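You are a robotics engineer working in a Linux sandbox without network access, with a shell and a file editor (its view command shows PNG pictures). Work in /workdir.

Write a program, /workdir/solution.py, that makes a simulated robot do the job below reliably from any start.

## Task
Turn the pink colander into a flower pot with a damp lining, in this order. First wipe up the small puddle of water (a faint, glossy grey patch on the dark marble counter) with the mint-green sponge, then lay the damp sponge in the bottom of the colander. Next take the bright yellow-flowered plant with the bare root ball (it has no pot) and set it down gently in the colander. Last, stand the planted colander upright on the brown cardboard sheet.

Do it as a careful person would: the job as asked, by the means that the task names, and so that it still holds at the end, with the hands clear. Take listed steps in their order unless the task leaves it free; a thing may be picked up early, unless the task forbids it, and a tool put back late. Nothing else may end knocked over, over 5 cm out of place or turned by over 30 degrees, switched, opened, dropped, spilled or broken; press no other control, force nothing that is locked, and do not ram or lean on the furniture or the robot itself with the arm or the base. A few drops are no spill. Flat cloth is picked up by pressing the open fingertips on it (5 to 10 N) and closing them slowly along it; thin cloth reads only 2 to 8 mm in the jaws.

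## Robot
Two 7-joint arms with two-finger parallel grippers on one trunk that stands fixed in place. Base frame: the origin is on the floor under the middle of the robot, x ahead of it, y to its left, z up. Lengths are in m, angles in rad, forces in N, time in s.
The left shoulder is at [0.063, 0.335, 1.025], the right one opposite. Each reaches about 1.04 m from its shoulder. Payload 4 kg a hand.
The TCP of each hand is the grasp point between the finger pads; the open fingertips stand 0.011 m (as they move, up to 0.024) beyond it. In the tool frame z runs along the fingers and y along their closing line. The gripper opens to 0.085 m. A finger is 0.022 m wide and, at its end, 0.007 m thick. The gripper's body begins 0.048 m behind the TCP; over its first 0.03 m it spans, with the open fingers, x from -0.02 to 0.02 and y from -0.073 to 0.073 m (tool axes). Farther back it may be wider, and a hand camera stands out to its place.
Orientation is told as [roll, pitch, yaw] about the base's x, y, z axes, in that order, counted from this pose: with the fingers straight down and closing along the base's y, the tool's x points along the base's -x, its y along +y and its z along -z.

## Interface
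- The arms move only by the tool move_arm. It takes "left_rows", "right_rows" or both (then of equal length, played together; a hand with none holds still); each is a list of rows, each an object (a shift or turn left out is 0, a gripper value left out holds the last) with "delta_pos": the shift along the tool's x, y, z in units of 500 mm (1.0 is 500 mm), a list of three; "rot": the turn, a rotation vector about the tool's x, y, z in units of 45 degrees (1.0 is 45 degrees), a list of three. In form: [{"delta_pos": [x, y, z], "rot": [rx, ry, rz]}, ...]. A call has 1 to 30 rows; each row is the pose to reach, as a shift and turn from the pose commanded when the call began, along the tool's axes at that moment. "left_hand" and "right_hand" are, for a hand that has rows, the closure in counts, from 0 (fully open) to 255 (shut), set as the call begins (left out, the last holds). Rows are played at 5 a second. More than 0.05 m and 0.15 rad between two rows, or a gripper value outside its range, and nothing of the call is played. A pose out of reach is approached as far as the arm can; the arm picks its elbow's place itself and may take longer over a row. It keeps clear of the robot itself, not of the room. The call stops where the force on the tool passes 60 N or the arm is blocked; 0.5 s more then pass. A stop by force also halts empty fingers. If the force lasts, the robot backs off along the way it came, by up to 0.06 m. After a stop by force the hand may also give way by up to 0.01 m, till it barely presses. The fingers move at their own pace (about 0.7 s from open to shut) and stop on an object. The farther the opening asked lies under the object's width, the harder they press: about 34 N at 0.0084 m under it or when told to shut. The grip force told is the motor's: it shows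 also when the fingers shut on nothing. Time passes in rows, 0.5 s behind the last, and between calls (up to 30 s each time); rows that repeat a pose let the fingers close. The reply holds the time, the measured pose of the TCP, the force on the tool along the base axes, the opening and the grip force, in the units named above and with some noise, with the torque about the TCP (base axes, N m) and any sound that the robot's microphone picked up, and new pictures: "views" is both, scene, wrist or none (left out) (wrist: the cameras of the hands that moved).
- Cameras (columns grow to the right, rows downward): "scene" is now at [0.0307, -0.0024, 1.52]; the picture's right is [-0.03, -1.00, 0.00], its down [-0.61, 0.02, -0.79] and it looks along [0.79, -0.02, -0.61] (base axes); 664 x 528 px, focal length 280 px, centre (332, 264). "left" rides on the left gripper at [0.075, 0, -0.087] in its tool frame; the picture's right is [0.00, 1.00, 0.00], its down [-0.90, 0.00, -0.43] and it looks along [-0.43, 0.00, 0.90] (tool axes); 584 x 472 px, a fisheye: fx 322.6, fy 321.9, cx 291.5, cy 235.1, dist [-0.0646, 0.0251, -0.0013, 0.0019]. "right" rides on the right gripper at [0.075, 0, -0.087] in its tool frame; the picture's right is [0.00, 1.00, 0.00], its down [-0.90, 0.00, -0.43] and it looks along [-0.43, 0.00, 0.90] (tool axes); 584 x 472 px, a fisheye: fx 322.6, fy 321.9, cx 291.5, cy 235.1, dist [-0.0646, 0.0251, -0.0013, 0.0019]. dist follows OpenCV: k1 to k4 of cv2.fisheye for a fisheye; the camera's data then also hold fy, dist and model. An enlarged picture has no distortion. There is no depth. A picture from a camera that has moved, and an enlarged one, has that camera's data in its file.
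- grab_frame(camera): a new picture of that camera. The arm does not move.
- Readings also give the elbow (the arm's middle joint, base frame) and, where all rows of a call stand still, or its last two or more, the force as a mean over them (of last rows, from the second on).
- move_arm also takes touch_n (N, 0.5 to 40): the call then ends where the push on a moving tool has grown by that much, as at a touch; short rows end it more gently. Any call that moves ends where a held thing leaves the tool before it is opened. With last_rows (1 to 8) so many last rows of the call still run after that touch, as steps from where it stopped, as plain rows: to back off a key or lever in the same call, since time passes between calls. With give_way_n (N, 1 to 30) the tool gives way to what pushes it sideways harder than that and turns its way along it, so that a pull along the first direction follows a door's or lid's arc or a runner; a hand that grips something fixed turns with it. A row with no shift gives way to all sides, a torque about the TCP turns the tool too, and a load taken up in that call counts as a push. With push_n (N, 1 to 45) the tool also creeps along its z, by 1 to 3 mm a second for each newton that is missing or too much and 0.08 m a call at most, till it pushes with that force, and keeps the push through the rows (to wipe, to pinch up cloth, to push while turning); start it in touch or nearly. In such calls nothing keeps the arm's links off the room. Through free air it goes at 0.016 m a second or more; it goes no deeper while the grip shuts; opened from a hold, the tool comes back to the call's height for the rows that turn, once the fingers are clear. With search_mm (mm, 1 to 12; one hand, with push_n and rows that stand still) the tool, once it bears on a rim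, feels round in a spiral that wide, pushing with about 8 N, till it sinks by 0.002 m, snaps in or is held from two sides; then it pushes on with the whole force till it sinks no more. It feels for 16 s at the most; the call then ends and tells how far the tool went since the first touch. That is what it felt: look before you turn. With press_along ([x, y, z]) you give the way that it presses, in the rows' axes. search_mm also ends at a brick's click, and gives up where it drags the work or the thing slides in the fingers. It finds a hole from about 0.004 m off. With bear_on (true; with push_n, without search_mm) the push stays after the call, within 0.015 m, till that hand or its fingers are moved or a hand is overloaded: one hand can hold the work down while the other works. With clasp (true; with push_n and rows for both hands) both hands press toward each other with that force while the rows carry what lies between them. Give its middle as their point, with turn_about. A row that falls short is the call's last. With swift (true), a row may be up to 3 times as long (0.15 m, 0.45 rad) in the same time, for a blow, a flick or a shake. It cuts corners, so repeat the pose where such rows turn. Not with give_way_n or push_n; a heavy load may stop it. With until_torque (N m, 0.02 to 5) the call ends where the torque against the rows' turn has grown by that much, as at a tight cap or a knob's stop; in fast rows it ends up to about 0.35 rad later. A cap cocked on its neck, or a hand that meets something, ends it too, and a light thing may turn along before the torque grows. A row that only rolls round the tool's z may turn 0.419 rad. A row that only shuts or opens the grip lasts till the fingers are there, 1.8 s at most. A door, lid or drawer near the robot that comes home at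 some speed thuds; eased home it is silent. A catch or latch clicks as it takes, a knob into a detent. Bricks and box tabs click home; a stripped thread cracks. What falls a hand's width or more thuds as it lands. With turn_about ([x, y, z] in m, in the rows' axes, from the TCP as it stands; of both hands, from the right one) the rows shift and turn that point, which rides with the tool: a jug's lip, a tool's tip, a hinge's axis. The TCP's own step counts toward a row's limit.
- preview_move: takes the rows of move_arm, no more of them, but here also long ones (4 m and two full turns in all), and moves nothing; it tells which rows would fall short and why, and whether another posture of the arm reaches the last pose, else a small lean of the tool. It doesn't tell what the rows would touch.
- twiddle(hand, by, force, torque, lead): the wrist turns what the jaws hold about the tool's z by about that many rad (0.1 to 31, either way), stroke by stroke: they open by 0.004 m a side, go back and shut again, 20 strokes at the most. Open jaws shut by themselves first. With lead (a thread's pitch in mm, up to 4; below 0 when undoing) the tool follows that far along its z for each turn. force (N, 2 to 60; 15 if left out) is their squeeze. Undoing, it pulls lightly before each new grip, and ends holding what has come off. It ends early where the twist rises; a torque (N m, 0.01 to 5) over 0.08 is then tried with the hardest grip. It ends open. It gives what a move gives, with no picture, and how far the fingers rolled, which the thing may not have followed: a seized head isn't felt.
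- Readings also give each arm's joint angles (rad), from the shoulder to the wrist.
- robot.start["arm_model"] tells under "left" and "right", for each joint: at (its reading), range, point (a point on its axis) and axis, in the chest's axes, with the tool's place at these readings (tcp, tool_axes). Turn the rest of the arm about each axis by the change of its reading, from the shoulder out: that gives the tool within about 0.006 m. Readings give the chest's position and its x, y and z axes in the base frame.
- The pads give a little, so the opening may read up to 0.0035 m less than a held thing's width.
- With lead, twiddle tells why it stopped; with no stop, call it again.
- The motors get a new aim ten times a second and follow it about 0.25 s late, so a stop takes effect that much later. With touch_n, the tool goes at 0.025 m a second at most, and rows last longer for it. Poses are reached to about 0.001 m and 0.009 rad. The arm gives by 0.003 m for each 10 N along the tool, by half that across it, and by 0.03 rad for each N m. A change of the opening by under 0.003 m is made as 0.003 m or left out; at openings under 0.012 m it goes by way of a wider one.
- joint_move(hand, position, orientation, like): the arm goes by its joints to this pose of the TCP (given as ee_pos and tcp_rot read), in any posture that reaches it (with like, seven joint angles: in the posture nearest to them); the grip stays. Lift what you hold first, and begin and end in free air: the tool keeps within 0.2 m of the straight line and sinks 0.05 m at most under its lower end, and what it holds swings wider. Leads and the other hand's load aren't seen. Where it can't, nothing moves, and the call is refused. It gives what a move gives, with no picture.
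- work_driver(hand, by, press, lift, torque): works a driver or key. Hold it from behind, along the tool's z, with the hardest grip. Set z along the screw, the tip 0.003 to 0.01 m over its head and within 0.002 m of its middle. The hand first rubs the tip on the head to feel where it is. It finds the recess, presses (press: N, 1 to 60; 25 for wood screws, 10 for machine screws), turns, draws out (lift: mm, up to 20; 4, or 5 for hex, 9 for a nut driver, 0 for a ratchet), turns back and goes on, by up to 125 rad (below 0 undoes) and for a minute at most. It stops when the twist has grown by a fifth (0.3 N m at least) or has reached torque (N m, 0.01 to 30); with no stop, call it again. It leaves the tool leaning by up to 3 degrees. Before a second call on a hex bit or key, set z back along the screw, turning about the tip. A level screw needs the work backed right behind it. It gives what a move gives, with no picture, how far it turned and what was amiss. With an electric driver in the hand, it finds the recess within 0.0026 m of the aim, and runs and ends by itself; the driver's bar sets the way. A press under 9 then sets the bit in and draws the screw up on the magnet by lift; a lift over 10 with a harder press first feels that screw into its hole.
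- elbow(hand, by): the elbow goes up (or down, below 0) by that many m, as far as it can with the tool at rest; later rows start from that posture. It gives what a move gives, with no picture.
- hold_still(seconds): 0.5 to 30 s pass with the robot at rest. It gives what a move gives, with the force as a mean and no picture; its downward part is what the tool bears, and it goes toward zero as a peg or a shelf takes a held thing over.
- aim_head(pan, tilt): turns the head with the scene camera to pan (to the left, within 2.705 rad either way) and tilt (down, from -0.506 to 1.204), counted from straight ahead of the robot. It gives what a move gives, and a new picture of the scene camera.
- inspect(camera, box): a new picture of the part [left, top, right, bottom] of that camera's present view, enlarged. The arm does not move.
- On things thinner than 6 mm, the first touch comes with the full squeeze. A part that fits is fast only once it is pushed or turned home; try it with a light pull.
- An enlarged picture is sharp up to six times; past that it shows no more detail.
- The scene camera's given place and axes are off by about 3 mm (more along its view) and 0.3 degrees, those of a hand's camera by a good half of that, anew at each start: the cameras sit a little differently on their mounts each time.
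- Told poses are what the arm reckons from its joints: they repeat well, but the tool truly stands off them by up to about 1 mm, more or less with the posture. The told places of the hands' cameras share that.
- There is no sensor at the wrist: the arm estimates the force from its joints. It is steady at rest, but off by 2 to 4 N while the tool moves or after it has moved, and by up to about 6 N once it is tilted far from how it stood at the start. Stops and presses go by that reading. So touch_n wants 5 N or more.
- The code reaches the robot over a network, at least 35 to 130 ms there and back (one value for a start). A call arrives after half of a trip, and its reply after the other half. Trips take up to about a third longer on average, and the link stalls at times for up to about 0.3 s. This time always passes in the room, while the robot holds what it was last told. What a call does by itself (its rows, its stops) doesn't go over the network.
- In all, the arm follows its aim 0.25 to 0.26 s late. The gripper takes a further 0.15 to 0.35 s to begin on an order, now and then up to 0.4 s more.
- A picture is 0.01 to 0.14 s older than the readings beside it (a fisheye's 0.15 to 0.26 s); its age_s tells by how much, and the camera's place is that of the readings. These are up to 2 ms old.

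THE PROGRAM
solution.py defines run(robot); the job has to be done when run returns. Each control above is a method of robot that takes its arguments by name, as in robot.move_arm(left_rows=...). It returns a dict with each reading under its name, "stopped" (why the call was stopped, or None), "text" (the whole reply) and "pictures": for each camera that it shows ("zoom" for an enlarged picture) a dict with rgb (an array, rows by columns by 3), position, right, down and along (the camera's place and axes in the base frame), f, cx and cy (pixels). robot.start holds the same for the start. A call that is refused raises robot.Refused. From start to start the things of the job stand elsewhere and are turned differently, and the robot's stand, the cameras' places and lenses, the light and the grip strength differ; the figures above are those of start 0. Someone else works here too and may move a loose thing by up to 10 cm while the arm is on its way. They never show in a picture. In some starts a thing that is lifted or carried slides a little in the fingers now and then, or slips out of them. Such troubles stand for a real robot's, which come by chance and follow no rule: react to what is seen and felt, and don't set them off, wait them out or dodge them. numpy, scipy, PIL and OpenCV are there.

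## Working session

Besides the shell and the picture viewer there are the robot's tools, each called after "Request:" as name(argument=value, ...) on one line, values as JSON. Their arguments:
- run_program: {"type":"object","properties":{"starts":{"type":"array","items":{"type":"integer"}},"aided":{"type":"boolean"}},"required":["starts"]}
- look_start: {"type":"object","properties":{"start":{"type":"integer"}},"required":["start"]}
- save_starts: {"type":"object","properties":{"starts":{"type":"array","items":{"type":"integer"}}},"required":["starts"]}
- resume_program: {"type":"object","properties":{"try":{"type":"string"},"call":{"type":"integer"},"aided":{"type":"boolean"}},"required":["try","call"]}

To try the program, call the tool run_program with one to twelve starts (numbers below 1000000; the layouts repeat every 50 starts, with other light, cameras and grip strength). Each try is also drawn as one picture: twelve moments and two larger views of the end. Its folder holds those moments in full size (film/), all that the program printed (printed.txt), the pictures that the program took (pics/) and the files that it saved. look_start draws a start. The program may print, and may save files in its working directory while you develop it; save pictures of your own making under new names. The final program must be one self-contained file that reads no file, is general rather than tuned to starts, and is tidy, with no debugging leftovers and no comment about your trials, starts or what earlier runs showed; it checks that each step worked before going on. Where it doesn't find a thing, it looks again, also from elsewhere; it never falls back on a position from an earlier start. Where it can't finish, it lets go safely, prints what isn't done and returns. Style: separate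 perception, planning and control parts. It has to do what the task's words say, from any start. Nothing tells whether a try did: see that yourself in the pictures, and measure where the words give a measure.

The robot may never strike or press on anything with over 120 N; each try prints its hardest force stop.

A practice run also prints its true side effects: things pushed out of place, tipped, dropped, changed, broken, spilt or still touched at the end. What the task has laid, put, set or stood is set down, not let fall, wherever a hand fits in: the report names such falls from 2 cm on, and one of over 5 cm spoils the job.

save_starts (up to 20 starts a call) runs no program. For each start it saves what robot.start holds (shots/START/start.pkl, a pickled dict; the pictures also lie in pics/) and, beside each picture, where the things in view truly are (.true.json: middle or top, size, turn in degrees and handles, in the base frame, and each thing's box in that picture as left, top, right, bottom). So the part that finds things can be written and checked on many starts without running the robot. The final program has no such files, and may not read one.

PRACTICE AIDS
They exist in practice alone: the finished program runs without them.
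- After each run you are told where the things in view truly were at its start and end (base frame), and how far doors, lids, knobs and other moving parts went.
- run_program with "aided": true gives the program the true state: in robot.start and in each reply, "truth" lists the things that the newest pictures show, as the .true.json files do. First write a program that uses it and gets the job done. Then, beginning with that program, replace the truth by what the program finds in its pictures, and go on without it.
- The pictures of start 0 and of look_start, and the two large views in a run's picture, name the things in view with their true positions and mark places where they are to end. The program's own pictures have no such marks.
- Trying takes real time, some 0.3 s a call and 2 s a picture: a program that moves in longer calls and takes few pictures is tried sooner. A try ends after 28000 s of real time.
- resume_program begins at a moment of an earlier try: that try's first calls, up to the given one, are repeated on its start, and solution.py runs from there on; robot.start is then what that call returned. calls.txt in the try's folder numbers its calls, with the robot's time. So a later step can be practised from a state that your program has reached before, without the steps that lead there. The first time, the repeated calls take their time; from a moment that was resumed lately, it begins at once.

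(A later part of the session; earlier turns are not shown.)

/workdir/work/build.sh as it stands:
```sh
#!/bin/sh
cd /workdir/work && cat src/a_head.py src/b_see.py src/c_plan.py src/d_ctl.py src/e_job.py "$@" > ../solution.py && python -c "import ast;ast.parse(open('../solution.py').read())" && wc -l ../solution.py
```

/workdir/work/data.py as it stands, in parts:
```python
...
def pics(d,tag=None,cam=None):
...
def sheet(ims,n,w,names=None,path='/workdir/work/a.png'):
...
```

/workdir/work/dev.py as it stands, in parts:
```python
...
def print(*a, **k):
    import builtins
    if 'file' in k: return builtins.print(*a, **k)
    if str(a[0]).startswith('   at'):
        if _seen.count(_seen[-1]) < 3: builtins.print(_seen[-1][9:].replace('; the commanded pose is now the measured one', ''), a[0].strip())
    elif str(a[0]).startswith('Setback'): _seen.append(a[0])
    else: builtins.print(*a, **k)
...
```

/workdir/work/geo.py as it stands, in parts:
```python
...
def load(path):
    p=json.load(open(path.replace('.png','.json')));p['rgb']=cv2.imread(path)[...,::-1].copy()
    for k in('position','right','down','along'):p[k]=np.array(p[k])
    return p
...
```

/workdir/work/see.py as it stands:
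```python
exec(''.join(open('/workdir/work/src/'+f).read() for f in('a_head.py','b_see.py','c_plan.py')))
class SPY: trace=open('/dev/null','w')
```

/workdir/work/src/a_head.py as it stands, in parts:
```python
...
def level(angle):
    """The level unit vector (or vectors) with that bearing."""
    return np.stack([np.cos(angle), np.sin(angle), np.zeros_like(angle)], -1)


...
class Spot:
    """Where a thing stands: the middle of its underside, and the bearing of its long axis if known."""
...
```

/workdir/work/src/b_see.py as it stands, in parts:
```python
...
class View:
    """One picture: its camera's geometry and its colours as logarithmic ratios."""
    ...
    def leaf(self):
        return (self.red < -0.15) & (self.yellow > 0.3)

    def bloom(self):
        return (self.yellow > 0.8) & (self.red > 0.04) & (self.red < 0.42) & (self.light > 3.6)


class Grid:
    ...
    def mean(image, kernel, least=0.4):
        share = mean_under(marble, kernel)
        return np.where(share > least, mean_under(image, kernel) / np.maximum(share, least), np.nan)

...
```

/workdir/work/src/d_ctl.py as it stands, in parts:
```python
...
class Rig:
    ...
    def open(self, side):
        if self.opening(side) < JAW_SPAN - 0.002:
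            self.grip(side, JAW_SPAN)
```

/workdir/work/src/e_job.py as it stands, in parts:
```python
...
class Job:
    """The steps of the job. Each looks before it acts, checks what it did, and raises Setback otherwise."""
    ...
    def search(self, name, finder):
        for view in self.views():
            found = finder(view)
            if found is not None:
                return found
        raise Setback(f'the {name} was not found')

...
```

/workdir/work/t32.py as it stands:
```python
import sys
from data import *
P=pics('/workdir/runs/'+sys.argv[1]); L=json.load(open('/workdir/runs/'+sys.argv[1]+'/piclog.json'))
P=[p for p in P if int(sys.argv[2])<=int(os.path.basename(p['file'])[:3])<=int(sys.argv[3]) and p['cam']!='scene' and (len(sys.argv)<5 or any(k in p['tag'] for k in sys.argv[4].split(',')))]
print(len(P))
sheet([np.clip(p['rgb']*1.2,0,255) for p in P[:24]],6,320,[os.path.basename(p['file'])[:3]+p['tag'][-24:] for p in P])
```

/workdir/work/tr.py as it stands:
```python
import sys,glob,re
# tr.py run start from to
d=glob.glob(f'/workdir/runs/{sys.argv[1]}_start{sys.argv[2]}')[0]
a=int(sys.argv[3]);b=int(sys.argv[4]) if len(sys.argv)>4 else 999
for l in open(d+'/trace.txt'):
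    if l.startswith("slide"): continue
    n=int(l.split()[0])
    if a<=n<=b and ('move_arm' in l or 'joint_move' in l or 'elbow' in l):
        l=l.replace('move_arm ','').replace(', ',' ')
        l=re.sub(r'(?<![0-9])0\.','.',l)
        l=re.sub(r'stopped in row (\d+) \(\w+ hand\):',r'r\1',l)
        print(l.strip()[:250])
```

```bash
cd /workdir/work; for f in x1 x2 x3 x4 x5 x6 x8 x9; do echo "== $f"; grep -v '^$' $f.py | head -7 | cut -c1-150; done
```

```text
== x1
def _ax():
    t = SPY.truth['yellow kalanchoe']
    return at_height(np.array(t['centre']) + turn('z', np.radians(t['yaw'])) @ OFF, COUNTER), t['yaw'], t['tilt'], np.array(t['centre'])
OFF=[.002,-.0096,0]
def _run(robot):
    rig=Rig(robot);s='right'
    home=_ax()[0]
== x2
def _run(robot):
    rig=Rig(robot);s='right';H=np.radians(55)
    def col():
        t=SPY.truth['colander'];return np.array([t['centre'],*t['handles']])
    rig.look_round()
    c=at_height(col()[0],COUNTER)
    rig.travel(s,Pose(c+.22*UP,hand_axes(H,np.radians(60))),[(c[0],c[1],.13,1.05)])
== x3
def _run(robot):
    rig=Rig(robot);s='left'
    last=None
    def show(tag):
        nonlocal last
        T=SPY.truth;o=state(T)+f" co{T['colander']['centre']} t{T['colander']['tilt']}"
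        if o!=last:print(tag,rig.readings['t'],rig.opening(s),o)
== x4
def _run(robot):
    rig=Rig(robot);s='right'
    def st():
        o=state(SPY.truth).split('pl mid ')[1].split(' rel')[0];return o
    rig.look_round()
    rel=rig.pose(s);clear=drawn_out(rel)
    def rows(poses):
== x5
def _ax():
    t = SPY.truth['yellow kalanchoe']
    return at_height(np.array(t['centre']) + turn('z', np.radians(t['yaw'])) @ [0,-.015,0], COUNTER+.035), t['yaw'], t['tilt'], np.array(t['centre'])
def _run(robot):
    rig=Rig(robot);s='right'
    rig.look_round()
    home=_ax()[0];o=''
== x6
def _run(robot):
    rig = Rig(robot)
    rig.look('right')
== x8
ATTEMPTS = 8
_pot = Job.pot
_rng = None
_left = [3]
def pot(self):
    global _rng
    if _rng is None: _rng = np.random.default_rng(int(abs(self.bench[0]) * 1e5) + SEED)
== x9
LEAN = np.radians(70)
ATTEMPTS = 4
def _next(self):
    self.rig.look_round()
    self.survey()
    self.sheet = Spot(np.array([0.9, 0, .913]), 0.0)
    t = SPY.truth['yellow kalanchoe']
```

```bash
cd /workdir/work; cat > x11.py <<'E'

# harness: each estimate goes stale once
_n = Counter(); _rng = None
def _off(job, what, lo=0.02, hi=0.10):
    global _rng
    if _rng is None: _rng = np.random.default_rng(int(1e4 * job.colander.place[0]) + 5)
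    o = _rng.uniform(lo, hi) * level(_rng.uniform(0, 2 * np.pi))
    print('stale', what, (1e3 * o[:2]).round(), SPY.n)
    return o
def _wrap(name, pre):
    old = getattr(Job, name)
    def f(job, *a):
        _n[name] += 1
        pre(job, _n[name])
        return old(job, *a)
    f.__name__ = name
    setattr(Job, name, f)
_ls = Job.locate_sponge
def _locate_sponge(job, view, near=None):
    s = _ls(job, view, near); _n['ls'] += 1
    return Spot(s.place + _off(job, 'sponge'), s.yaw) if _n['ls'] == 1 else s
Job.locate_sponge = _locate_sponge
def _line(job, n):
    if n == 1: job.colander.place = job.colander.place + _off(job, 'colander/line')
def _pot(job, n):
    if n == 1: job.plant.ball = job.plant.ball + _off(job, 'plant')
    if n == 2 or (n == 1 and False): job.colander.place = job.colander.place + _off(job, 'colander/pot')
def _stand(job, n):
    if n == 1:
        o = _off(job, 'colander/stand'); job.colander.place = job.colander.place + o; job.plant.ball = job.plant.ball + o
    if n == 2: job.sheet.place = job.sheet.place + _off(job, 'sheet', 0.08)
_wrap('line', _line); _wrap('pot', _pot); _wrap('stand', _stand)
E
./build.sh dev.py x11.py
```

```text
1699 ../solution.py
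```

Request:
run_program(starts=[50,51,52,54,55,56,58,59,66,68], aided=true)

```text
start 50: the program ran to its end; ended at 374 s after 181 calls; force stops 0; side effects: none; picture: runs/055_start50/film.png
truly, at the start (base frame, m): mint sponge middle [0.55, -0.42, 0.922]; colander middle [0.539, -0.148, 0.976], turned -82.0 degrees; yellow kalanchoe middle [0.723, 0.355, 1.023], turned -126.0 degrees; spray card top [0.908, 0.007, 0.913], turned 177.0 degrees
truly, at the end (base frame, m): mint sponge middle [0.882, 0.005, 0.961]; colander middle [0.882, 0.005, 0.98], turned -77.0 degrees; yellow kalanchoe middle [0.897, -0.001, 1.083], turned -114.0 degrees; spray card top [0.908, 0.007, 0.913], turned 177.0 degrees; rain boot middle [0.28, -1.0, 1.096], turned -70.0 degrees; lid middle [0.51, -0.85, 1.087], turned 90.0 degrees; spray paint can middle [0.51, -0.85, 0.998], turned 90.0 degrees; cream kalanchoe middle [0.551, 0.648, 1.032], turned 90.0 degrees
truly, parts that move: plant mister trigger turns from 0 (shut) to 20 (open) degrees: -0 at the start, -0 to -0 on the way, -0 at the end; left wall cupboard door turns from 0 (shut) to 108 (open) degrees: 0 at the start, 0 to 0 on the way, 0 at the end
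stale sponge [ 36. -27.] 14
the sponge is no longer where it was seen. at 17 wipe.take_sponge
stale colander/line [37.  4.] 45
the colander has been moved. at 49 line.locate_colander
stale plant [16. 34.] 71
stale colander/stand [-73.  30.] 113
the colander has been moved. at 117 stand.carry_colander.locate_colander
stale sheet [-20. -92.] 132
The job is done.
steps wipe retreat wipe line retreat line pot stand retreat stand stand
END min[0.882, 0.005, 0.961] tNone col[0.882, 0.005, 0.98] t0 yel[0.897, -0.001, 1.083] t3

start 51: the program ran to its end; ended at 926 s after 440 calls; force stops 0; side effects: none; picture: runs/055_start51/film.png
truly, at the start (base frame, m): mint sponge middle [0.55, -0.37, 0.922]; colander middle [0.555, -0.087, 0.976], turned -172.0 degrees; yellow kalanchoe middle [0.505, 0.404, 1.023], turned -51.0 degrees; spray card top [0.921, 0.084, 0.913], turned -86.0 degrees
truly, at the end (base frame, m): mint sponge middle [0.907, 0.068, 0.961]; colander middle [0.907, 0.074, 0.98], turned -151.0 degrees; yellow kalanchoe middle [0.896, 0.067, 1.084], turned 148.0 degrees; spray card top [0.921, 0.084, 0.913], turned -86.0 degrees; rain boot middle [0.28, -0.95, 1.096], turned -70.0 degrees; lid middle [0.51, -0.8, 1.087], turned 90.0 degrees; spray paint can middle [0.51, -0.8, 0.998], turned 90.0 degrees; cream kalanchoe middle [0.551, 0.698, 1.032], turned 90.0 degrees
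truly, parts that move: plant mister trigger turns from 0 (shut) to 20 (open) degrees: -0 at the start, -0 to -0 on the way, -0 at the end; kitchen scale tare button slides from 0 (shut) to 2 (open) mm: -0 at the start, -0 to -0 on the way, -0 at the end; left wall cupboard door turns from 0 (shut) to 108 (open) degrees: 0 at the start, 0 to 0 on the way, 0 at the end
stale sponge [19. 38.] 15
the sponge is no longer where it was seen. at 18 wipe.take_sponge
stale colander/line [ 35. -55.] 45
the colander has been moved. at 49 line.locate_colander
stale plant [-65. -74.] 73
the plant is no longer where it was seen. at 78 pot.take_plant
stale colander/pot [63. 26.] 91
the plant has slid in the jaws. at 105 pot.check_plant
stale colander/stand [-74.  41.] 165
the colander has been moved. at 169 stand.carry_colander.locate_colander
stale sheet [11. 86.] 181
no hand can get at the colander's wall. at 208 locate_plant.search.inspect_plant
stopped in row 7 (right hand): the held thing left the tool. at 257 raise_plant.put_plant_down
stopped (right hand): the held thing left the tool. at 290 raise_plant
The job is done.
steps wipe retreat wipe line retreat line pot retreat pot retreat pot stand retreat stand fetch raise_plant retreat raise_plant retreat raise_plant line pot stand
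END min[0.907, 0.068, 0.961] tNone col[0.907, 0.074, 0.98] t0 yel[0.896, 0.067, 1.084] t5

start 52: the program ran to its end; ended at 486 s after 243 calls; force stops 0; side effects: none; picture: runs/055_start52/film.png
truly, at the start (base frame, m): mint sponge middle [0.5, -0.37, 0.922]; colander middle [0.442, -0.058, 0.976], turned -89.0 degrees; yellow kalanchoe middle [0.506, 0.363, 1.023], turned 27.0 degrees; spray card top [0.848, 0.17, 0.913], turned 84.0 degrees
truly, at the end (base frame, m): mint sponge middle [0.853, 0.17, 0.961]; colander middle [0.852, 0.171, 0.98], turned -92.0 degrees; yellow kalanchoe middle [0.838, 0.183, 1.083], turned 54.0 degrees; spray card top [0.85, 0.171, 0.913], turned 84.0 degrees; lid middle [0.46, -0.8, 1.087], turned 90.0 degrees; rain boot middle [0.23, -0.95, 1.096], turned -70.0 degrees; spray paint can middle [0.46, -0.8, 0.998], turned 90.0 degrees; cream kalanchoe middle [0.501, 0.698, 1.032], turned 90.0 degrees; nursery pot middle [0.514, 0.696, 0.958], turned 90.0 degrees
truly, parts that move: plant mister trigger turns from 0 (shut) to 20 (open) degrees: -0 at the start, -0 to -0 on the way, -0 at the end; kitchen scale tare button slides from 0 (shut) to 2 (open) mm: -0 at the start, -0 to -0 on the way, -0 at the end
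stale sponge [-9. 59.] 14
the sponge is no longer where it was seen. at 17 wipe.take_sponge
stale colander/line [27. 13.] 44
the colander has been moved. at 47 line.locate_colander
stale plant [ 81. -49.] 72
the plant is no longer where it was seen. at 76 pot.take_plant
stale colander/pot [ 8. 65.] 90
the colander has been moved. at 109 pot
stale colander/stand [-24. -41.] 173
stale sheet [69. 64.] 193
The job is done.
steps wipe retreat wipe line retreat line pot retreat pot retreat pot stand retreat stand stand
END min[0.853, 0.17, 0.961] tNone col[0.852, 0.171, 0.98] t0 yel[0.838, 0.183, 1.083] t2

start 54: the program ran to its end; ended at 427 s after 215 calls; force stops 0; side effects: none; picture: runs/055_start54/film.png
truly, at the start (base frame, m): mint sponge middle [0.55, -0.37, 0.922]; colander middle [0.507, 0.029, 0.976], turned -81.0 degrees; yellow kalanchoe middle [0.482, 0.351, 1.023], turned -26.0 degrees; spray card top [0.89, 0.2, 0.913], turned 172.0 degrees
truly, at the end (base frame, m): mint sponge middle [0.833, 0.253, 0.961]; colander middle [0.832, 0.249, 0.98], turned -86.0 degrees; yellow kalanchoe middle [0.84, 0.262, 1.085], turned -28.0 degrees; spray card top [0.89, 0.2, 0.913], turned 172.0 degrees; rain boot middle [0.28, -0.95, 1.096], turned -70.0 degrees; lid middle [0.51, -0.8, 1.087], turned 90.0 degrees; spray paint can middle [0.51, -0.8, 0.998], turned 90.0 degrees; cream kalanchoe middle [0.551, 0.698, 1.032], turned 90.0 degrees
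truly, parts that move: kitchen scale tare button slides from 0 (shut) to 2 (open) mm: -0 at the start, -0 to -0 on the way, -0 at the end; plant mister trigger turns from 0 (shut) to 20 (open) degrees: -0 at the start, -0 to -0 on the way, -0 at the end
stale sponge [ 46. -22.] 15
the sponge is no longer where it was seen. at 18 wipe.take_sponge
stale colander/line [-49.   4.] 45
the colander has been moved. at 49 line.locate_colander
stale plant [-48.   2.] 73
the plant is no longer where it was seen. at 78 pot.take_plant
stale colander/pot [ 38. -28.] 91
the colander has been moved. at 109 pot
stale colander/stand [ -8. -41.] 171
stale sheet [-63.  54.] 190
The job is done.
steps wipe retreat wipe line retreat line pot retreat pot retreat pot stand retreat stand
END min[0.833, 0.253, 0.961] tNone col[0.832, 0.249, 0.98] t0 yel[0.84, 0.262, 1.085] t6

start 55: the program ran to its end; ended at 371 s after 186 calls; force stops 0; side effects: none; picture: runs/055_start55/film.png
truly, at the start (base frame, m): mint sponge middle [0.55, -0.42, 0.922]; colander middle [0.557, -0.184, 0.976], turned -3.0 degrees; yellow kalanchoe middle [0.595, 0.335, 1.023], turned 147.0 degrees; spray card top [0.87, -0.038, 0.913], turned 90.0 degrees
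truly, at the end (base frame, m): mint sponge middle [0.882, -0.008, 0.961]; colander middle [0.885, -0.007, 0.98], turned -43.0 degrees; yellow kalanchoe middle [0.873, -0.012, 1.084], turned 116.0 degrees; spray card top [0.87, -0.038, 0.913], turned 90.0 degrees; rain boot middle [0.28, -1.0, 1.096], turned -70.0 degrees; lid middle [0.51, -0.85, 1.087], turned 90.0 degrees; spray paint can middle [0.51, -0.85, 0.998], turned 90.0 degrees; cream kalanchoe middle [0.551, 0.648, 1.032], turned 90.0 degrees
truly, parts that move: plant mister trigger turns from 0 (shut) to 20 (open) degrees: -0 at the start, -0 to -0 on the way, -0 at the end; left wall cupboard door turns from 0 (shut) to 108 (open) degrees: 0 at the start, 0 to 0 on the way, 0 at the end
stale sponge [-33. -32.] 14
the sponge is no longer where it was seen. at 17 wipe.take_sponge
stale colander/line [  6. -28.] 45
the colander has been moved. at 49 line.locate_colander
stale plant [-29.  25.] 73
stale colander/stand [82. 17.] 116
the colander has been moved. at 120 stand.carry_colander.locate_colander
stale sheet [-19. -79.] 133
The job is done.
steps wipe retreat wipe line retreat line pot stand retreat stand stand
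END min[0.882, -0.008, 0.961] tNone col[0.885, -0.007, 0.98] t0 yel[0.873, -0.012, 1.084] t2

start 56: the program ran to its end; ended at 348 s after 176 calls; force stops 0; side effects: none; picture: runs/055_start56/film.png
truly, at the start (base frame, m): mint sponge middle [0.55, -0.37, 0.922]; colander middle [0.534, -0.009, 0.976], turned 72.0 degrees; yellow kalanchoe middle [0.491, 0.309, 1.023], turned 142.0 degrees; spray card top [0.887, 0.015, 0.913], turned 94.0 degrees
truly, at the end (base frame, m): mint sponge middle [0.888, 0.015, 0.961]; colander middle [0.889, 0.015, 0.98], turned 68.0 degrees; yellow kalanchoe middle [0.882, 0.001, 1.083], turned 138.0 degrees; spray card top [0.887, 0.015, 0.913], turned 94.0 degrees; rain boot middle [0.28, -0.95, 1.096], turned -70.0 degrees; lid middle [0.51, -0.8, 1.087], turned 90.0 degrees; spray paint can middle [0.51, -0.8, 0.998], turned 90.0 degrees; cream kalanchoe middle [0.551, 0.698, 1.032], turned 90.0 degrees
truly, parts that move: plant mister trigger turns from 0 (shut) to 20 (open) degrees: -0 at the start, -0 to -0 on the way, -0 at the end
stale sponge [19. -7.] 15
stale colander/line [ -6. -67.] 37
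the colander has been moved. at 41 line.locate_colander
stale plant [-24.  28.] 65
stale colander/stand [19. 74.] 106
the colander has been moved. at 110 stand.carry_colander.locate_colander
stale sheet [-82. -39.] 124
The job is done.
steps wipe line retreat line pot stand retreat stand stand
END min[0.888, 0.015, 0.961] tNone col[0.889, 0.015, 0.98] t0 yel[0.882, 0.001, 1.083] t3

start 58: the program ran to its end; ended at 444 s after 217 calls; force stops 0; side effects: none; picture: runs/055_start58/film.png
truly, at the start (base frame, m): mint sponge middle [0.5, -0.37, 0.922]; colander middle [0.469, -0.07, 0.976], turned -109.0 degrees; yellow kalanchoe middle [0.634, 0.395, 1.023], turned 108.0 degrees; spray card top [0.86, 0.098, 0.913], turned -178.0 degrees
truly, at the end (base frame, m): mint sponge middle [0.792, 0.042, 0.96]; colander middle [0.792, 0.041, 0.98], turned -110.0 degrees; yellow kalanchoe middle [0.781, 0.034, 1.082], turned 106.0 degrees; lid middle [0.46, -0.8, 1.087], turned 90.0 degrees; rain boot middle [0.23, -0.95, 1.096], turned -70.0 degrees; spray paint can middle [0.46, -0.8, 0.998], turned 90.0 degrees; cream kalanchoe middle [0.501, 0.698, 1.032], turned 90.0 degrees; nursery pot middle [0.514, 0.696, 0.958], turned 90.0 degrees
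truly, parts that move: kitchen scale tare button slides from 0 (shut) to 2 (open) mm: -0 at the start, -0 to -0 on the way, -0 at the end; plant mister trigger turns from 0 (shut) to 20 (open) degrees: -0 at the start, -0 to -0 on the way, -0 at the end; left wall cupboard door turns from 0 (shut) to 108 (open) degrees: 0 at the start, 0 to 0 on the way, 0 at the end
stale sponge [ 42. -45.] 15
the sponge is no longer where it was seen. at 18 wipe.take_sponge
stale colander/line [-37.  21.] 46
the colander has been moved. at 49 line.locate_colander
stale plant [-31.  94.] 73
the plant is no longer where it was seen. at 77 pot.take_plant
stale colander/pot [15. 79.] 90
the colander has been moved. at 107 pot
stale colander/stand [-62.  10.] 170
stale sheet [-69. -62.] 189
The job is done.
steps wipe retreat wipe line retreat line pot retreat pot retreat pot stand retreat stand
END min[0.792, 0.042, 0.96] tNone col[0.792, 0.041, 0.98] t0 yel[0.781, 0.034, 1.082] t4

start 59: the program ran to its end; ended at 432 s after 213 calls; force stops 0; side effects: none; picture: runs/055_start59/film.png
truly, at the start (base frame, m): mint sponge middle [0.5, -0.37, 0.922]; colander middle [0.479, -0.059, 0.976], turned -6.0 degrees; yellow kalanchoe middle [0.571, 0.353, 1.023], turned -32.0 degrees; spray card top [0.851, 0.155, 0.913], turned -101.0 degrees
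truly, at the end (base frame, m): mint sponge middle [0.89, 0.232, 0.961]; colander middle [0.89, 0.235, 0.98], turned 43.0 degrees; yellow kalanchoe middle [0.885, 0.253, 1.083], turned 26.0 degrees; spray card top [0.851, 0.155, 0.913], turned -101.0 degrees; lid middle [0.46, -0.8, 1.087], turned 90.0 degrees; rain boot middle [0.23, -0.95, 1.096], turned -70.0 degrees; spray paint can middle [0.46, -0.8, 0.998], turned 90.0 degrees; cream kalanchoe middle [0.501, 0.698, 1.032], turned 90.0 degrees; nursery pot middle [0.514, 0.696, 0.958], turned 90.0 degrees
truly, parts that move: left wall cupboard door turns from 0 (shut) to 108 (open) degrees: 0 at the start, 0 to 0 on the way, 0 at the end; plant mister trigger turns from 0 (shut) to 20 (open) degrees: -0 at the start, -0 to -0 on the way, -0 at the end; kitchen scale tare button slides from 0 (shut) to 2 (open) mm: -0 at the start, -0 to -0 on the way, -0 at the end
stale sponge [ 71. -22.] 15
the sponge is no longer where it was seen. at 18 wipe.take_sponge
stale colander/line [-82. -18.] 46
the colander has been moved. at 49 line.locate_colander
stale plant [-90. -37.] 73
the plant is no longer where it was seen. at 78 pot.take_plant
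stale colander/pot [ 7. 35.] 91
the colander has been moved. at 108 pot
stale colander/stand [  6. -91.] 170
stale sheet [37. 75.] 188
The job is done.
steps wipe retreat wipe line retreat line pot retreat pot retreat pot stand retreat stand
END min[0.89, 0.232, 0.961] tNone col[0.89, 0.235, 0.98] t0 yel[0.885, 0.253, 1.083] t3

start 66: the program ran to its end; ended at 446 s after 213 calls; force stops 0; side effects: none; picture: runs/055_start66/film.png
truly, at the start (base frame, m): mint sponge middle [0.5, -0.37, 0.922]; colander middle [0.465, -0.056, 0.976], turned -105.0 degrees; yellow kalanchoe middle [0.421, 0.398, 1.023], turned 50.0 degrees; spray card top [0.831, 0.055, 0.913], turned -88.0 degrees
truly, at the end (base frame, m): mint sponge middle [0.885, 0.125, 0.961]; colander middle [0.887, 0.122, 0.98], turned -109.0 degrees; yellow kalanchoe middle [0.876, 0.132, 1.085], turned 47.0 degrees; spray card top [0.831, 0.055, 0.913], turned -88.0 degrees; lid middle [0.46, -0.8, 1.087], turned 90.0 degrees; rain boot middle [0.23, -0.95, 1.096], turned -70.0 degrees; spray paint can middle [0.46, -0.8, 0.998], turned 90.0 degrees; cream kalanchoe middle [0.501, 0.698, 1.032], turned 90.0 degrees; orange mini rose middle [0.503, 0.818, 1.043], turned 90.0 degrees; nursery pot middle [0.514, 0.696, 0.958], turned 90.0 degrees
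truly, parts that move: plant mister trigger turns from 0 (shut) to 20 (open) degrees: -0 at the start, -0 to -0 on the way, -0 at the end
stale sponge [ 28. -34.] 15
the sponge is no longer where it was seen. at 18 wipe.take_sponge
stale colander/line [-41.  74.] 46
the colander has been moved. at 49 line.locate_colander
stale plant [96. 16.] 73
the plant is no longer where it was seen. at 77 pot.take_plant
stale colander/pot [ 33. -90.] 91
the colander has been moved. at 108 pot
stale colander/stand [ 99. -14.] 170
stale sheet [57. 68.] 188
The job is done.
steps wipe retreat wipe line retreat line pot retreat pot retreat pot stand retreat stand
END min[0.885, 0.125, 0.961] tNone col[0.887, 0.122, 0.98] t0 yel[0.876, 0.132, 1.085] t4

start 68: the program ran to its end; ended at 1575 s after 741 calls; force stops 0; side effects: kalanchoe yellow was dropped, not set down; picture: runs/055_start68/film.png
truly, at the start (base frame, m): mint sponge middle [0.55, -0.42, 0.922]; colander middle [0.547, -0.077, 0.976], turned 151.0 degrees; yellow kalanchoe middle [0.636, 0.266, 1.023], turned 31.0 degrees; spray card top [0.921, -0.06, 0.913], turned 81.0 degrees
truly, at the end (base frame, m): mint sponge middle [0.546, -0.074, 0.963]; colander middle [0.547, -0.077, 0.976], turned 151.0 degrees; yellow kalanchoe middle [0.364, -0.731, 0.961], turned -55.0 degrees; spray card top [0.921, -0.06, 0.913], turned 81.0 degrees; rain boot middle [0.28, -1.0, 1.096], turned -70.0 degrees; lid middle [0.527, -0.869, 1.087], turned 85.0 degrees; cream kalanchoe middle [0.551, 0.648, 1.032], turned 90.0 degrees
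stale sponge [-17.  93.] 15
the sponge is no longer where it was seen. at 18 wipe.take_sponge
stale colander/line [22.  1.] 45
the colander has been moved. at 49 line.locate_colander
stale plant [ 26. -17.] 73
the plant has slid in the jaws. at 87 pot.check_plant
stale colander/pot [  4. -68.] 107
the colander has been moved. at 124 pot
stopped in row 9 (right hand): the held thing left the tool. at 158 pot.take_plant
the plant was not found. at 201 locate_plant.search.views
the plant was not found. at 237 locate_plant.search.views
Not done: set the plant in the colander; stand the colander on the cardboard.
steps wipe retreat wipe line retreat line pot retreat pot retreat pot retreat
END min[0.546, -0.074, 0.963] tNone col[0.547, -0.077, 0.976] t0 yel[0.364, -0.731, 0.961] t81
```

```bash
cd /workdir/work; python tr.py 055 68 120 172 | cut -c1-260 | sed 's/ q \[[^]]*\]//'; grep -E "^slide (\[|ball)" ../runs/055_start68/trace.txt; python t32.py 055_start68 0 215 pot,retreat,holds
```

```text
120 236.3 pot.take_plant r [.6384 .2506 1.1296] F [-1.0 .0 -6.4] w .0816 g 23.5 | co[.547 -.077 .976] 151.0 t0 ye[.615 .254 1.196] 31.0 t18
122 242.1 pot r [.5578 -.1307 1.1311] F [-1.5 -.8 -3.1] w .0816 g 24.1 | co[.547 -.077 .976] 151.0 t0 ye[.535 -.136 1.198] 52.0 t18
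125 249.3 retreat.put_plant_down r [.6369 .2529 1.1312] F [-1.4 -3.5 -3.4] w .0857 g 22.3 | co[.547 -.077 .976] 151.0 t0 ye[.612 .255 1.185] 28.0 t20
126 251.2 retreat.put_plant_down r [.6383 .2525 1.0427] F [-3.7 -.7 -3.3] w .0857 g 22.1 | co[.547 -.077 .976] 151.0 t0 ye[.614 .255 1.096] 28.0 t20
128 254.3 retreat.put_plant_down.put_down r [.6381 .2531 .9942] F [-2.2 -.8 -2.9] w .0857 g 21.9 | co[.547 -.077 .976] 151.0 t0 ye[.624 .263 1.051] 28.0 t7
129 256.9 retreat.put_plant_down.put_down r [.6385 .2528 .9684] F [.6 .7 -1.4] w .0857 g 22.8 | co[.547 -.077 .976] 151.0 t0 ye[.625 .263 1.025] 28.0 t6 STOP r10 the force on the tool changed by as much as was asked; the
130 258.3 retreat.put_plant_down.put_down r [.638 .2531 .9681] F [.2 .9 -2.5] w .0857 g .2 | co[.547 -.077 .976] 151.0 t0 ye[.625 .263 1.025] 28.0 t5
131 264.8 retreat.put_plant_down.put_down r [.5468 .1899 1.0223] F [.4 .9 -1.7] w .0853 g .0 | co[.547 -.077 .976] 151.0 t0 ye[.633 .268 1.023] 27.0 t0
132 265.6 retreat.put_plant_down.put_down r [.5444 .1899 1.0246] F [.6 .2 -1.9] w .0853 g .0 | co[.547 -.077 .976] 151.0 t0 ye[.633 .268 1.023] 27.0 t0
133 268.0 retreat r [.4985 .1585 1.085] F [.0 .1 -2.5] w .0853 g .0 | co[.547 -.077 .976] 151.0 t0 ye[.633 .268 1.023] 27.0 t0
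134 272.0 survey.clear_hands joint_move r [.6476 -.3146 1.2785] F [-1.3 -.7 -2.2] w .0853 g .1 |
135 276.2 survey.clear_hands joint_move r [.2183 -.6866 1.2799] F [1.3 .8 -1.0] w .0853 g .0 |
141 281.4 locate_plant.search.inspect_plant joint_move l [.2309 .6346 1.3236] F [-1.5 1.4 -1.8] w .0853 g .1 | co[.547 -.077 .976] 151.0 t0 ye[.633 .268 1.023] 27.0 t0
142 286.2 locate_plant.search.inspect_plant joint_move l [.4812 .4828 1.2805] F [-2.6 2.2 -3.5] w .0853 g .0 | co[.547 -.077 .976] 151.0 t0 ye[.633 .268 1.023] 27.0 t0
144 289.4 locate_plant.search.inspect_plant joint_move l [.3545 .5576 1.299] F [-.5 .5 -1.6] w .0853 g .0 | co[.547 -.077 .976] 151.0 t0 ye[.633 .268 1.023] 27.0 t0
145 292.4 locate_plant.search.inspect_plant joint_move l [.2183 .6868 1.2805] F [-1.3 -2.5 1.1] w .0853 g .1 | co[.547 -.077 .976] 151.0 t0 ye[.633 .268 1.023] 27.0 t0
146 297.2 pot.take_plant joint_move r [.6386 -.3397 1.2695] F [-.9 -1.9 -2.0] w .0853 g .1 | co[.547 -.077 .976] 151.0 t0 ye[.633 .268 1.023] 27.0 t0
147 301.3 pot.take_plant joint_move r [.5267 .0369 1.2306] F [-1.2 -.1 -2.5] w .0853 g .1 | co[.547 -.077 .976] 151.0 t0 ye[.633 .268 1.023] 27.0 t0
148 303.5 pot.take_plant joint_move r [.5364 .2018 1.0245] F [-.3 1.6 -1.5] w .0853 g .1 | co[.547 -.077 .976] 151.0 t0 ye[.633 .268 1.023] 27.0 t0
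150 305.5 pot.take_plant r [.5812 .2282 .9626] F [-.4 .4 -3.1] w .0853 g .0 | co[.547 -.077 .976] 151.0 t0 ye[.633 .268 1.023] 27.0 t0
152 306.5 pot.take_plant r [.58 .2277 .9644] F [-.5 -1.2 -4.5] w .0853 g .1 | co[.547 -.077 .976] 151.0 t0 ye[.633 .268 1.023] 27.0 t0
153 312.4 pot.take_plant r [.6356 .2547 .9513] F [-1.1 -.6 -1.6] w .0853 g .0 | co[.547 -.077 .976] 151.0 t0 ye[.633 .268 1.023] 27.0 t0
154 314.2 pot.take_plant.grip_ball r [.6358 .2544 .9514] F [-.4 -2.3 -1.1] w .0809 g 23.3 | co[.547 -.077 .976] 151.0 t0 ye[.632 .269 1.023] 28.0 t0
155 315.6 pot.take_plant.grip_ball r [.6358 .2544 .9514] F [-.5 -2.6 -1.3] w .0809 g 23.8 | co[.547 -.077 .976] 151.0 t0 ye[.632 .269 1.023] 28.0 t0
157 317.5 pot.take_plant r [.635 .2545 .9639] F [-.6 .5 -3.2] w .0819 g 18.0 | co[.547 -.077 .976] 151.0 t0 ye[.634 .271 1.03] 29.0 t3
158 319.8 pot.take_plant r [.6356 .2543 1.044] F [-1.3 -.4 -4.3] w .0745 g .1 | co[.547 -.077 .976] 151.0 t0 ye[.622 .27 1.061] 31.0 t9 STOP r9 the held thing left the tool; the commanded pose is now the
160 321.5 retreat.holds_plant r [.6359 .2545 1.0434] F [-1.0 -.4 -4.3] w .0847 g .1 | co[.547 -.077 .976] 151.0 t0 ye[.618 .272 1.06] 35.0 t10
161 323.9 retreat r [.5812 .2295 1.0854] F [-1.3 -.7 -3.7] w .0847 g .0 | co[.547 -.077 .976] 151.0 t0 ye[.563 .247 1.102] 35.0 t9
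162 326.6 survey.clear_hands joint_move r [.6894 -.0551 1.4192] F [-1.8 -.2 -4.3] w .0847 g .1 |
163 329.1 survey.clear_hands joint_move r [.4689 -.3253 1.6389] F [-.9 -1.1 -3.4] w .0847 g .3 |
164 331.7 survey.clear_hands joint_move r [.4654 -.5546 1.4345] F [-.8 1.2 -1.8] w .0847 g .0 |
165 334.3 survey.clear_hands joint_move r [.2182 -.6862 1.2796] F [2.0 .8 .1] w .0847 g .1 |
171 342.5 locate_plant.search.inspect_plant joint_move l [.5729 .6393 1.2797] F [-2.7 1.6 -3.0] w .0853 g .1 | co[.547 -.077 .976] 151.0 t0 ye[.364 -.731 .961] -55.0 t81
slide ball 0.65 [-0.029  0.023  0.     0.   ]
slide ball 0.8 [-0.001 -0.002  0.     0.   ]
slide [-4.6 -0.1  2.3] 0.93 1210
slide [-4.5 -0.   1.9] 0.93 1210
slide ball 0.69 [-0.003  0.005  0.     0.   ]
slide ball 0.78 [-0.001 -0.001  0.     0.   ]
slide [ 0.1  0.  -0.3] 0.97 1042
slide [-0.1 -0.3  0.4] 0.96 1042
slide [-15.   -6.6   9. ] 0.51 1042
slide ball 0.71 [-0.004  0.005  0.     0.   ]
slide ball 0.78 [ 0. -0.  0.  0.]
16
```

View /workdir/work/a.png

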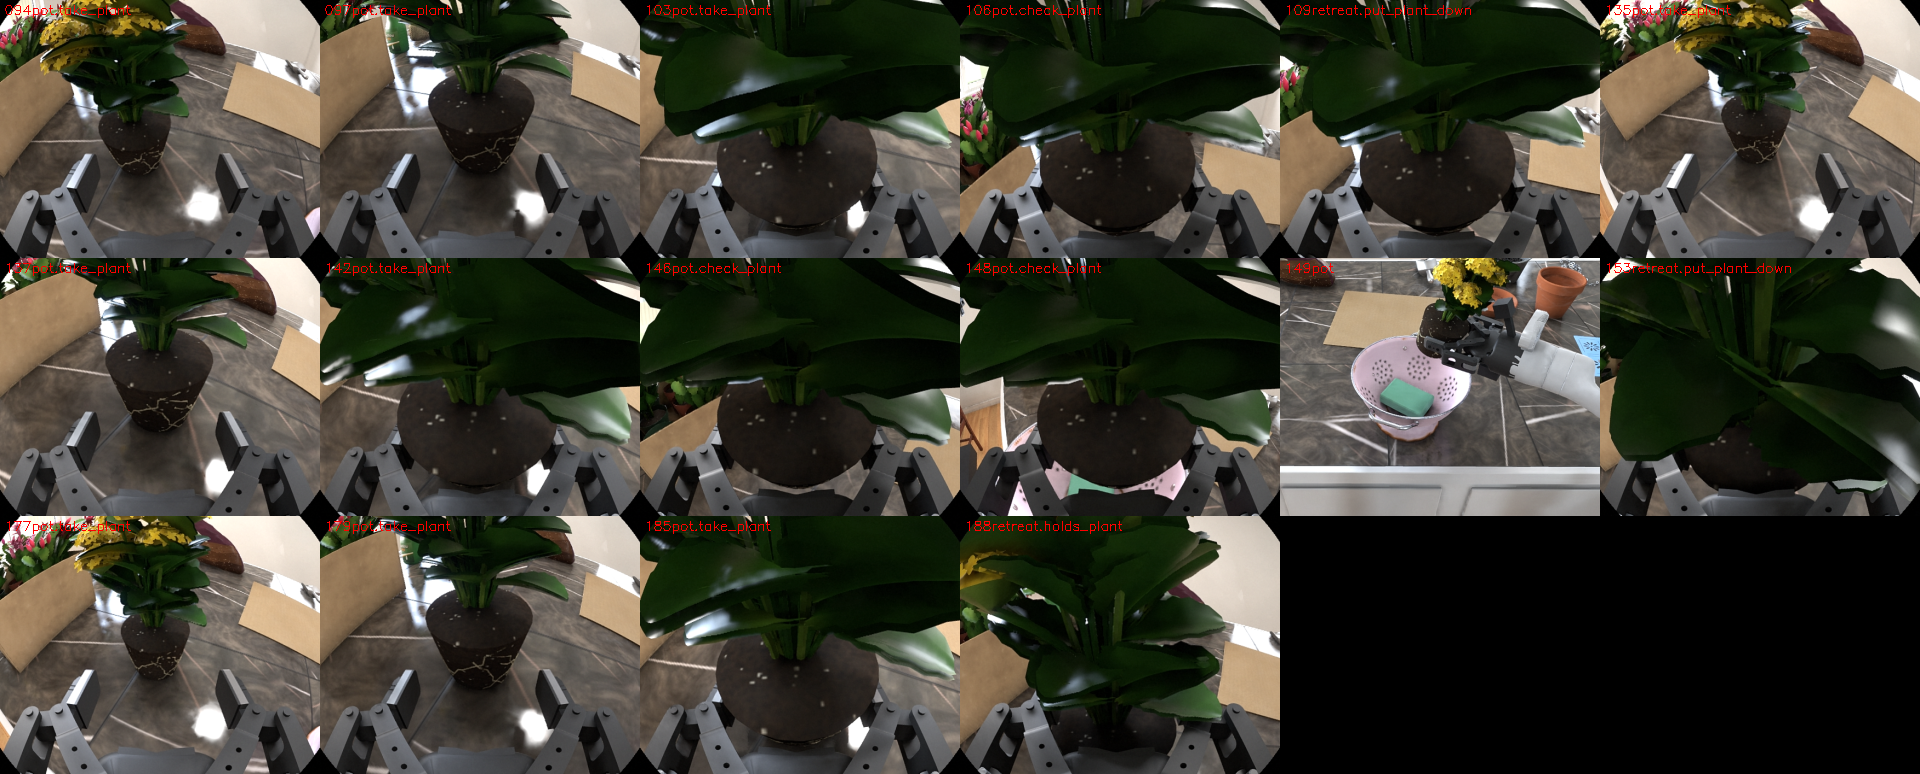

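```bash
cd /workdir/work; cat > /tmp/t.py <<'E'
import glob,re,os,numpy as np
for d in sorted(glob.glob('/workdir/runs/0[3-5]*')):
    f=d+'/trace.txt'
    if not os.path.exists(f): continue
    L=[l for l in open(f) if not l.startswith('slide')]
    for i,l in enumerate(L):
        if 'held thing left' in l:
            o=[]
            for m in L[i:i+7]:
                a=re.search(r' [lr] \[([^\]]*)\].* w ([\d.]+)',m); b=re.search(r'ye\[([^\]]*)\] \S+ t(\d+)',m)
                if a and b:
                    p=np.array(a[1].split(','),float); q=np.array(b[1].split(','),float)
                    o.append(f"z{p[2]:.2f} w{float(a[2])*1e3:.0f} d({np.hypot(*(q-p)[:2])*1e3:.0f},{(q-p)[2]*1e3:.0f}) t{b[2]}")
            print(os.path.basename(d),l.split()[0],l.split()[2][-22:],' | '.join(o[:1]+o[1:][-2:]))
E
python /tmp/t.py; python - <<'E'
import json
L=json.load(open('/workdir/runs/055_start68/piclog.json'))
print([e['truth']['yellow kalanchoe'] for e in L if e['n']==159])
E
```

```text
035_start11 1 survey 
040_start12 73 pot z1.12 w70 d(249,-147) t81 | z1.16 w70 d(371,-198) t81
040_start3 164 pot z1.12 w70 d(314,-154) t73 | z1.16 w70 d(434,-200) t81
042_start12 24 raise_plant.take_plant z1.04 w70 d(68,-80) t81 | z1.15 w70 d(55,-192) t81
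046_start20 71 pot z1.12 w70 d(257,-152) t83 | z1.15 w70 d(344,-195) t81
046_start26 362 pot z1.12 w70 d(308,-153) t78 | z1.15 w70 d(394,-188) t81
047_start12 82 pot z1.15 w70 d(278,-139) t103
047_start17 40 pot z1.08 w70 d(53,90) t27
047_start26 85 pot z1.10 w81 d(17,68) t4 | z1.02 w81 d(27,65) t16 | z0.96 w81 d(28,65) t16
048_start25 22 pot z1.14 w80 d(24,-8) t24
049_start11 70 pot z1.14 w77 d(243,-187) t86
049_start12 88 pot z1.15 w79 d(221,-172) t71
049_start14 46 pot z1.15 w77 d(222,-178) t80
049_start25 23 pot z1.14 w79 d(186,-146) t66
049_start26 87 pot z1.15 w79 d(80,-121) t16
050_start11 160 pot z1.04 w77 d(96,25) t55 | z1.04 w85 d(96,26) t54 | z1.11 w85 d(145,-46) t54
051_start5 118 retreat.put_plant_down z1.13 w73 d(81,-74) t57 | z1.13 w85 d(83,-74) t56 | z1.20 w85 d(139,-158) t43
055_start51 257 e_plant.put_plant_down z1.04 w75 d(23,2) t25 | z1.04 w86 d(30,-17) t27 | z1.08 w86 d(29,-17) t27
055_start51 290 raise_plant z1.13 w78 d(207,-156) t80 | z1.13 w85 d(208,-156) t81 | z1.17 w85 d(266,-198) t81
055_start68 158 pot.take_plant z1.04 w74 d(21,17) t9 | z1.04 w85 d(25,17) t10 | z1.09 w85 d(25,17) t9
[{'name': 'yellow kalanchoe', 'centre': [0.622, 0.27, 1.061], 'size': [0.104, 0.141, 0.225], 'yaw': 31.0, 'tilt': 10, 'foot_top_z': [0.941, 1.182]}]
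```

```bash
cd /workdir/work; python tr.py 055 51 246 296 | cut -c1-240 | sed 's/ q \[[^]]*\]//' | grep -v inspect_plant; cat > /tmp/t.py <<'E'
import sys; sys.path.insert(0,'/workdir/work')
from data import *
from see import *
ims=[];names=[]
for r,tags in (('055_start51',('holds_plant','raise_plant')),('055_start68',('holds_plant',))):
    for p in pics('/workdir/runs/'+r):
        if p['cam']=='right' and any(t in p['tag'] for t in tags):
            v=View(p); ims.append(np.clip(p['rgb']*1.3,0,255)); names.append(os.path.basename(p['file'])[:3]+p['tag'][-14:]+' L%.2f B%.3f'%(v.leaf().mean(),v.bloom().mean()))
sheet(ims,6,320,names)
E
python /tmp/t.py
```

```text
247 512.0 raise_plant.take_plant r [.557 -.1142 1.062] F [-1.7 -.4 .1] w .0851 g .1 | co[.55 -.094 .976] -171.0 t0 ye[.637 -.119 1.057] -40.0 t41
248 517.2 raise_plant.take_plant r [.587 -.1185 1.0088] F [-3.3 .3 1.9] w .0851 g .2 | co[.555 -.094 .981] -171.0 t4 ye[.648 -.12 1.055] -40.0 t43
249 519.0 raise_plant.take_plant.grip_ball r [.5877 -.1191 1.0087] F [-4.6 .0 2.1] w .0799 g 37.8 | co[.555 -.094 .981] -171.0 t4 ye[.648 -.119 1.055] -38.0 t42
250 520.3 raise_plant.take_plant.grip_ball r [.5867 -.1189 1.0087] F [-5.1 .3 2.3] w .0799 g 22.0 | co[.554 -.095 .98] -171.0 t4 ye[.647 -.119 1.055] -38.0 t42
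252 521.6 raise_plant.take_plant r [.5883 -.1194 1.0172] F [-1.8 .1 -2.1] w .0799 g 21.6 | co[.557 -.096 .976] -170.0 t0 ye[.648 -.119 1.064] -38.0 t42
253 524.2 raise_plant.take_plant r [.5858 -.1185 1.1412] F [-1.8 -.8 -1.3] w .0799 g 22.3 | co[.557 -.096 .976] -170.0 t0 ye[.646 -.118 1.188] -38.0 t42
254 525.7 raise_plant joint_move r [.5855 -.0539 1.2113] F [-1.4 -.7 -1.4] w .0799 g 22.0 | co[.557 -.096 .976] -170.0 t0 ye[.634 -.052 1.271] -16.0 t33
255 529.4 raise_plant joint_move r [.5974 .2073 1.1616] F [-2.6 -1.4 -3.1] w .0799 g 22.9 | co[.557 -.096 .976] -170.0 t0 ye[.614 .203 1.236] 16.0 t23
256 533.0 raise_plant joint_move r [.5774 .2188 1.1297] F [-3.2 -.9 -3.2] w .0799 g 22.1 | co[.557 -.096 .976] -170.0 t0 ye[.553 .215 1.201] 5.0 t29
257 535.7 raise_plant.put_plant_down r [.5759 .2194 1.0431] F [-3.4 .4 -2.3] w .0749 g 1.9 | co[.557 -.096 .976] -170.0 t0 ye[.583 .241 1.045] 19.0 t25 STOP r7 the held thing left the tool; the commanded pose i
259 537.2 retreat.holds_plant r [.5759 .2195 1.0429] F [-2.2 -1.4 -2.4] w .0857 g .8 | co[.557 -.096 .976] -170.0 t0 ye[.579 .249 1.026] 28.0 t27
260 539.6 retreat r [.524 .1888 1.0848] F [-.4 -.2 -2.5] w .0857 g .5 | co[.557 -.096 .976] -170.0 t0 ye[.527 .218 1.068] 28.0 t27
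261 541.4 survey.clear_hands joint_move r [.583 .0827 1.3005] F [-2.6 -.2 -2.8] w .0857 g 1.0 |
262 546.3 survey.clear_hands joint_move r [.6915 -.3938 1.2782] F [-2.1 -.2 .8] w .0851 g .0 |
263 550.5 survey.clear_hands joint_move r [.2182 -.6865 1.28] F [-.9 .0 .2] w .0851 g .1 |
277 583.1 raise_plant.take_plant joint_move r [.2511 -.656 1.3319] F [-1.4 .8 2.0] w .0851 g .0 | co[.557 -.096 .976] -170.0 t0 ye[.842 -.285 .957] -30.0 t81
278 586.8 raise_plant.take_plant joint_move r [.7258 -.3251 1.1029] F [-1.6 -.1 -.3] w .0851 g .1 | co[.557 -.096 .976] -170.0 t0 ye[.842 -.285 .957] -30.0 t81
280 589.3 raise_plant.take_plant r [.7492 -.3304 1.0001] F [-1.0 -.3 1.9] w .0851 g .2 | co[.557 -.096 .976] -170.0 t0 ye[.842 -.285 .957] -30.0 t81
282 590.5 raise_plant.take_plant r [.753 -.3282 1.0081] F [-2.2 .0 -.6] w .0851 g .1 | co[.557 -.096 .976] -170.0 t0 ye[.842 -.285 .957] -30.0 t81
283 595.3 raise_plant.take_plant r [.7823 -.3195 .9507] F [-2.5 .7 .2] w .0851 g .2 | co[.557 -.096 .976] -170.0 t0 ye[.843 -.285 .957] -30.0 t81
284 597.0 raise_plant.take_plant.grip_ball r [.7824 -.3198 .9512] F [-1.1 -.1 1.6] w .0815 g 42.3 | co[.557 -.096 .976] -170.0 t0 ye[.844 -.286 .956] -30.0 t81
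285 598.4 raise_plant.take_plant.grip_ball r [.7824 -.3198 .9511] F [-.1 -.3 2.4] w .0815 g 22.3 | co[.557 -.096 .976] -170.0 t0 ye[.844 -.286 .957] -30.0 t81
287 599.7 raise_plant.take_plant r [.7819 -.3198 .9622] F [.3 -.5 -3.9] w .0815 g 22.9 | co[.557 -.096 .976] -170.0 t0 ye[.844 -.286 .967] -30.0 t81
288 603.0 raise_plant.take_plant r [.7828 -.3197 1.0806] F [-1.5 -.9 -2.8] w .0812 g 20.8 | co[.557 -.096 .976] -170.0 t0 ye[.847 -.286 1.081] -51.0 t86
289 607.4 raise_plant joint_move r [.7976 .1161 1.0815] F [-1.5 -.4 -1.9] w .0805 g 18.1 | co[.557 -.096 .976] -170.0 t0 ye[.846 .167 1.111] 21.0 t67
290 612.1 raise_plant joint_move r [.5775 .2184 1.1312] F [-1.9 .4 -.4] w .0785 g .0 | co[.557 -.096 .976] -170.0 t0 ye[.78 .26 .975] 93.0 t80 STOP stopped (right hand): the held thing left the tool; the command
292 614.0 retreat.holds_plant.grip_ball r [.5775 .2184 1.1312] F [-1.9 .4 -.6] w .0704 g .1 | co[.557 -.096 .976] -170.0 t0 ye[.781 .259 .975] 92.0 t81
293 615.8 retreat.holds_plant.grip_ball r [.5774 .2185 1.1312] F [-1.9 .5 -.5] w .0851 g .0 | co[.557 -.096 .976] -170.0 t0 ye[.781 .259 .975] 92.0 t81
294 618.2 retreat r [.525 .1885 1.1732] F [-1.8 1.0 -.4] w .0851 g .1 | co[.557 -.096 .976] -170.0 t0 ye[.781 .259 .975] 92.0 t81
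295 622.5 survey.clear_hands joint_move r [.7253 -.319 1.2288] F [-2.2 -1.1 .3] w .0851 g .1 |
296 626.7 survey.clear_hands joint_move r [.2188 -.6863 1.2803] F [-.1 .3 1.3] w .0851 g .0 |
```

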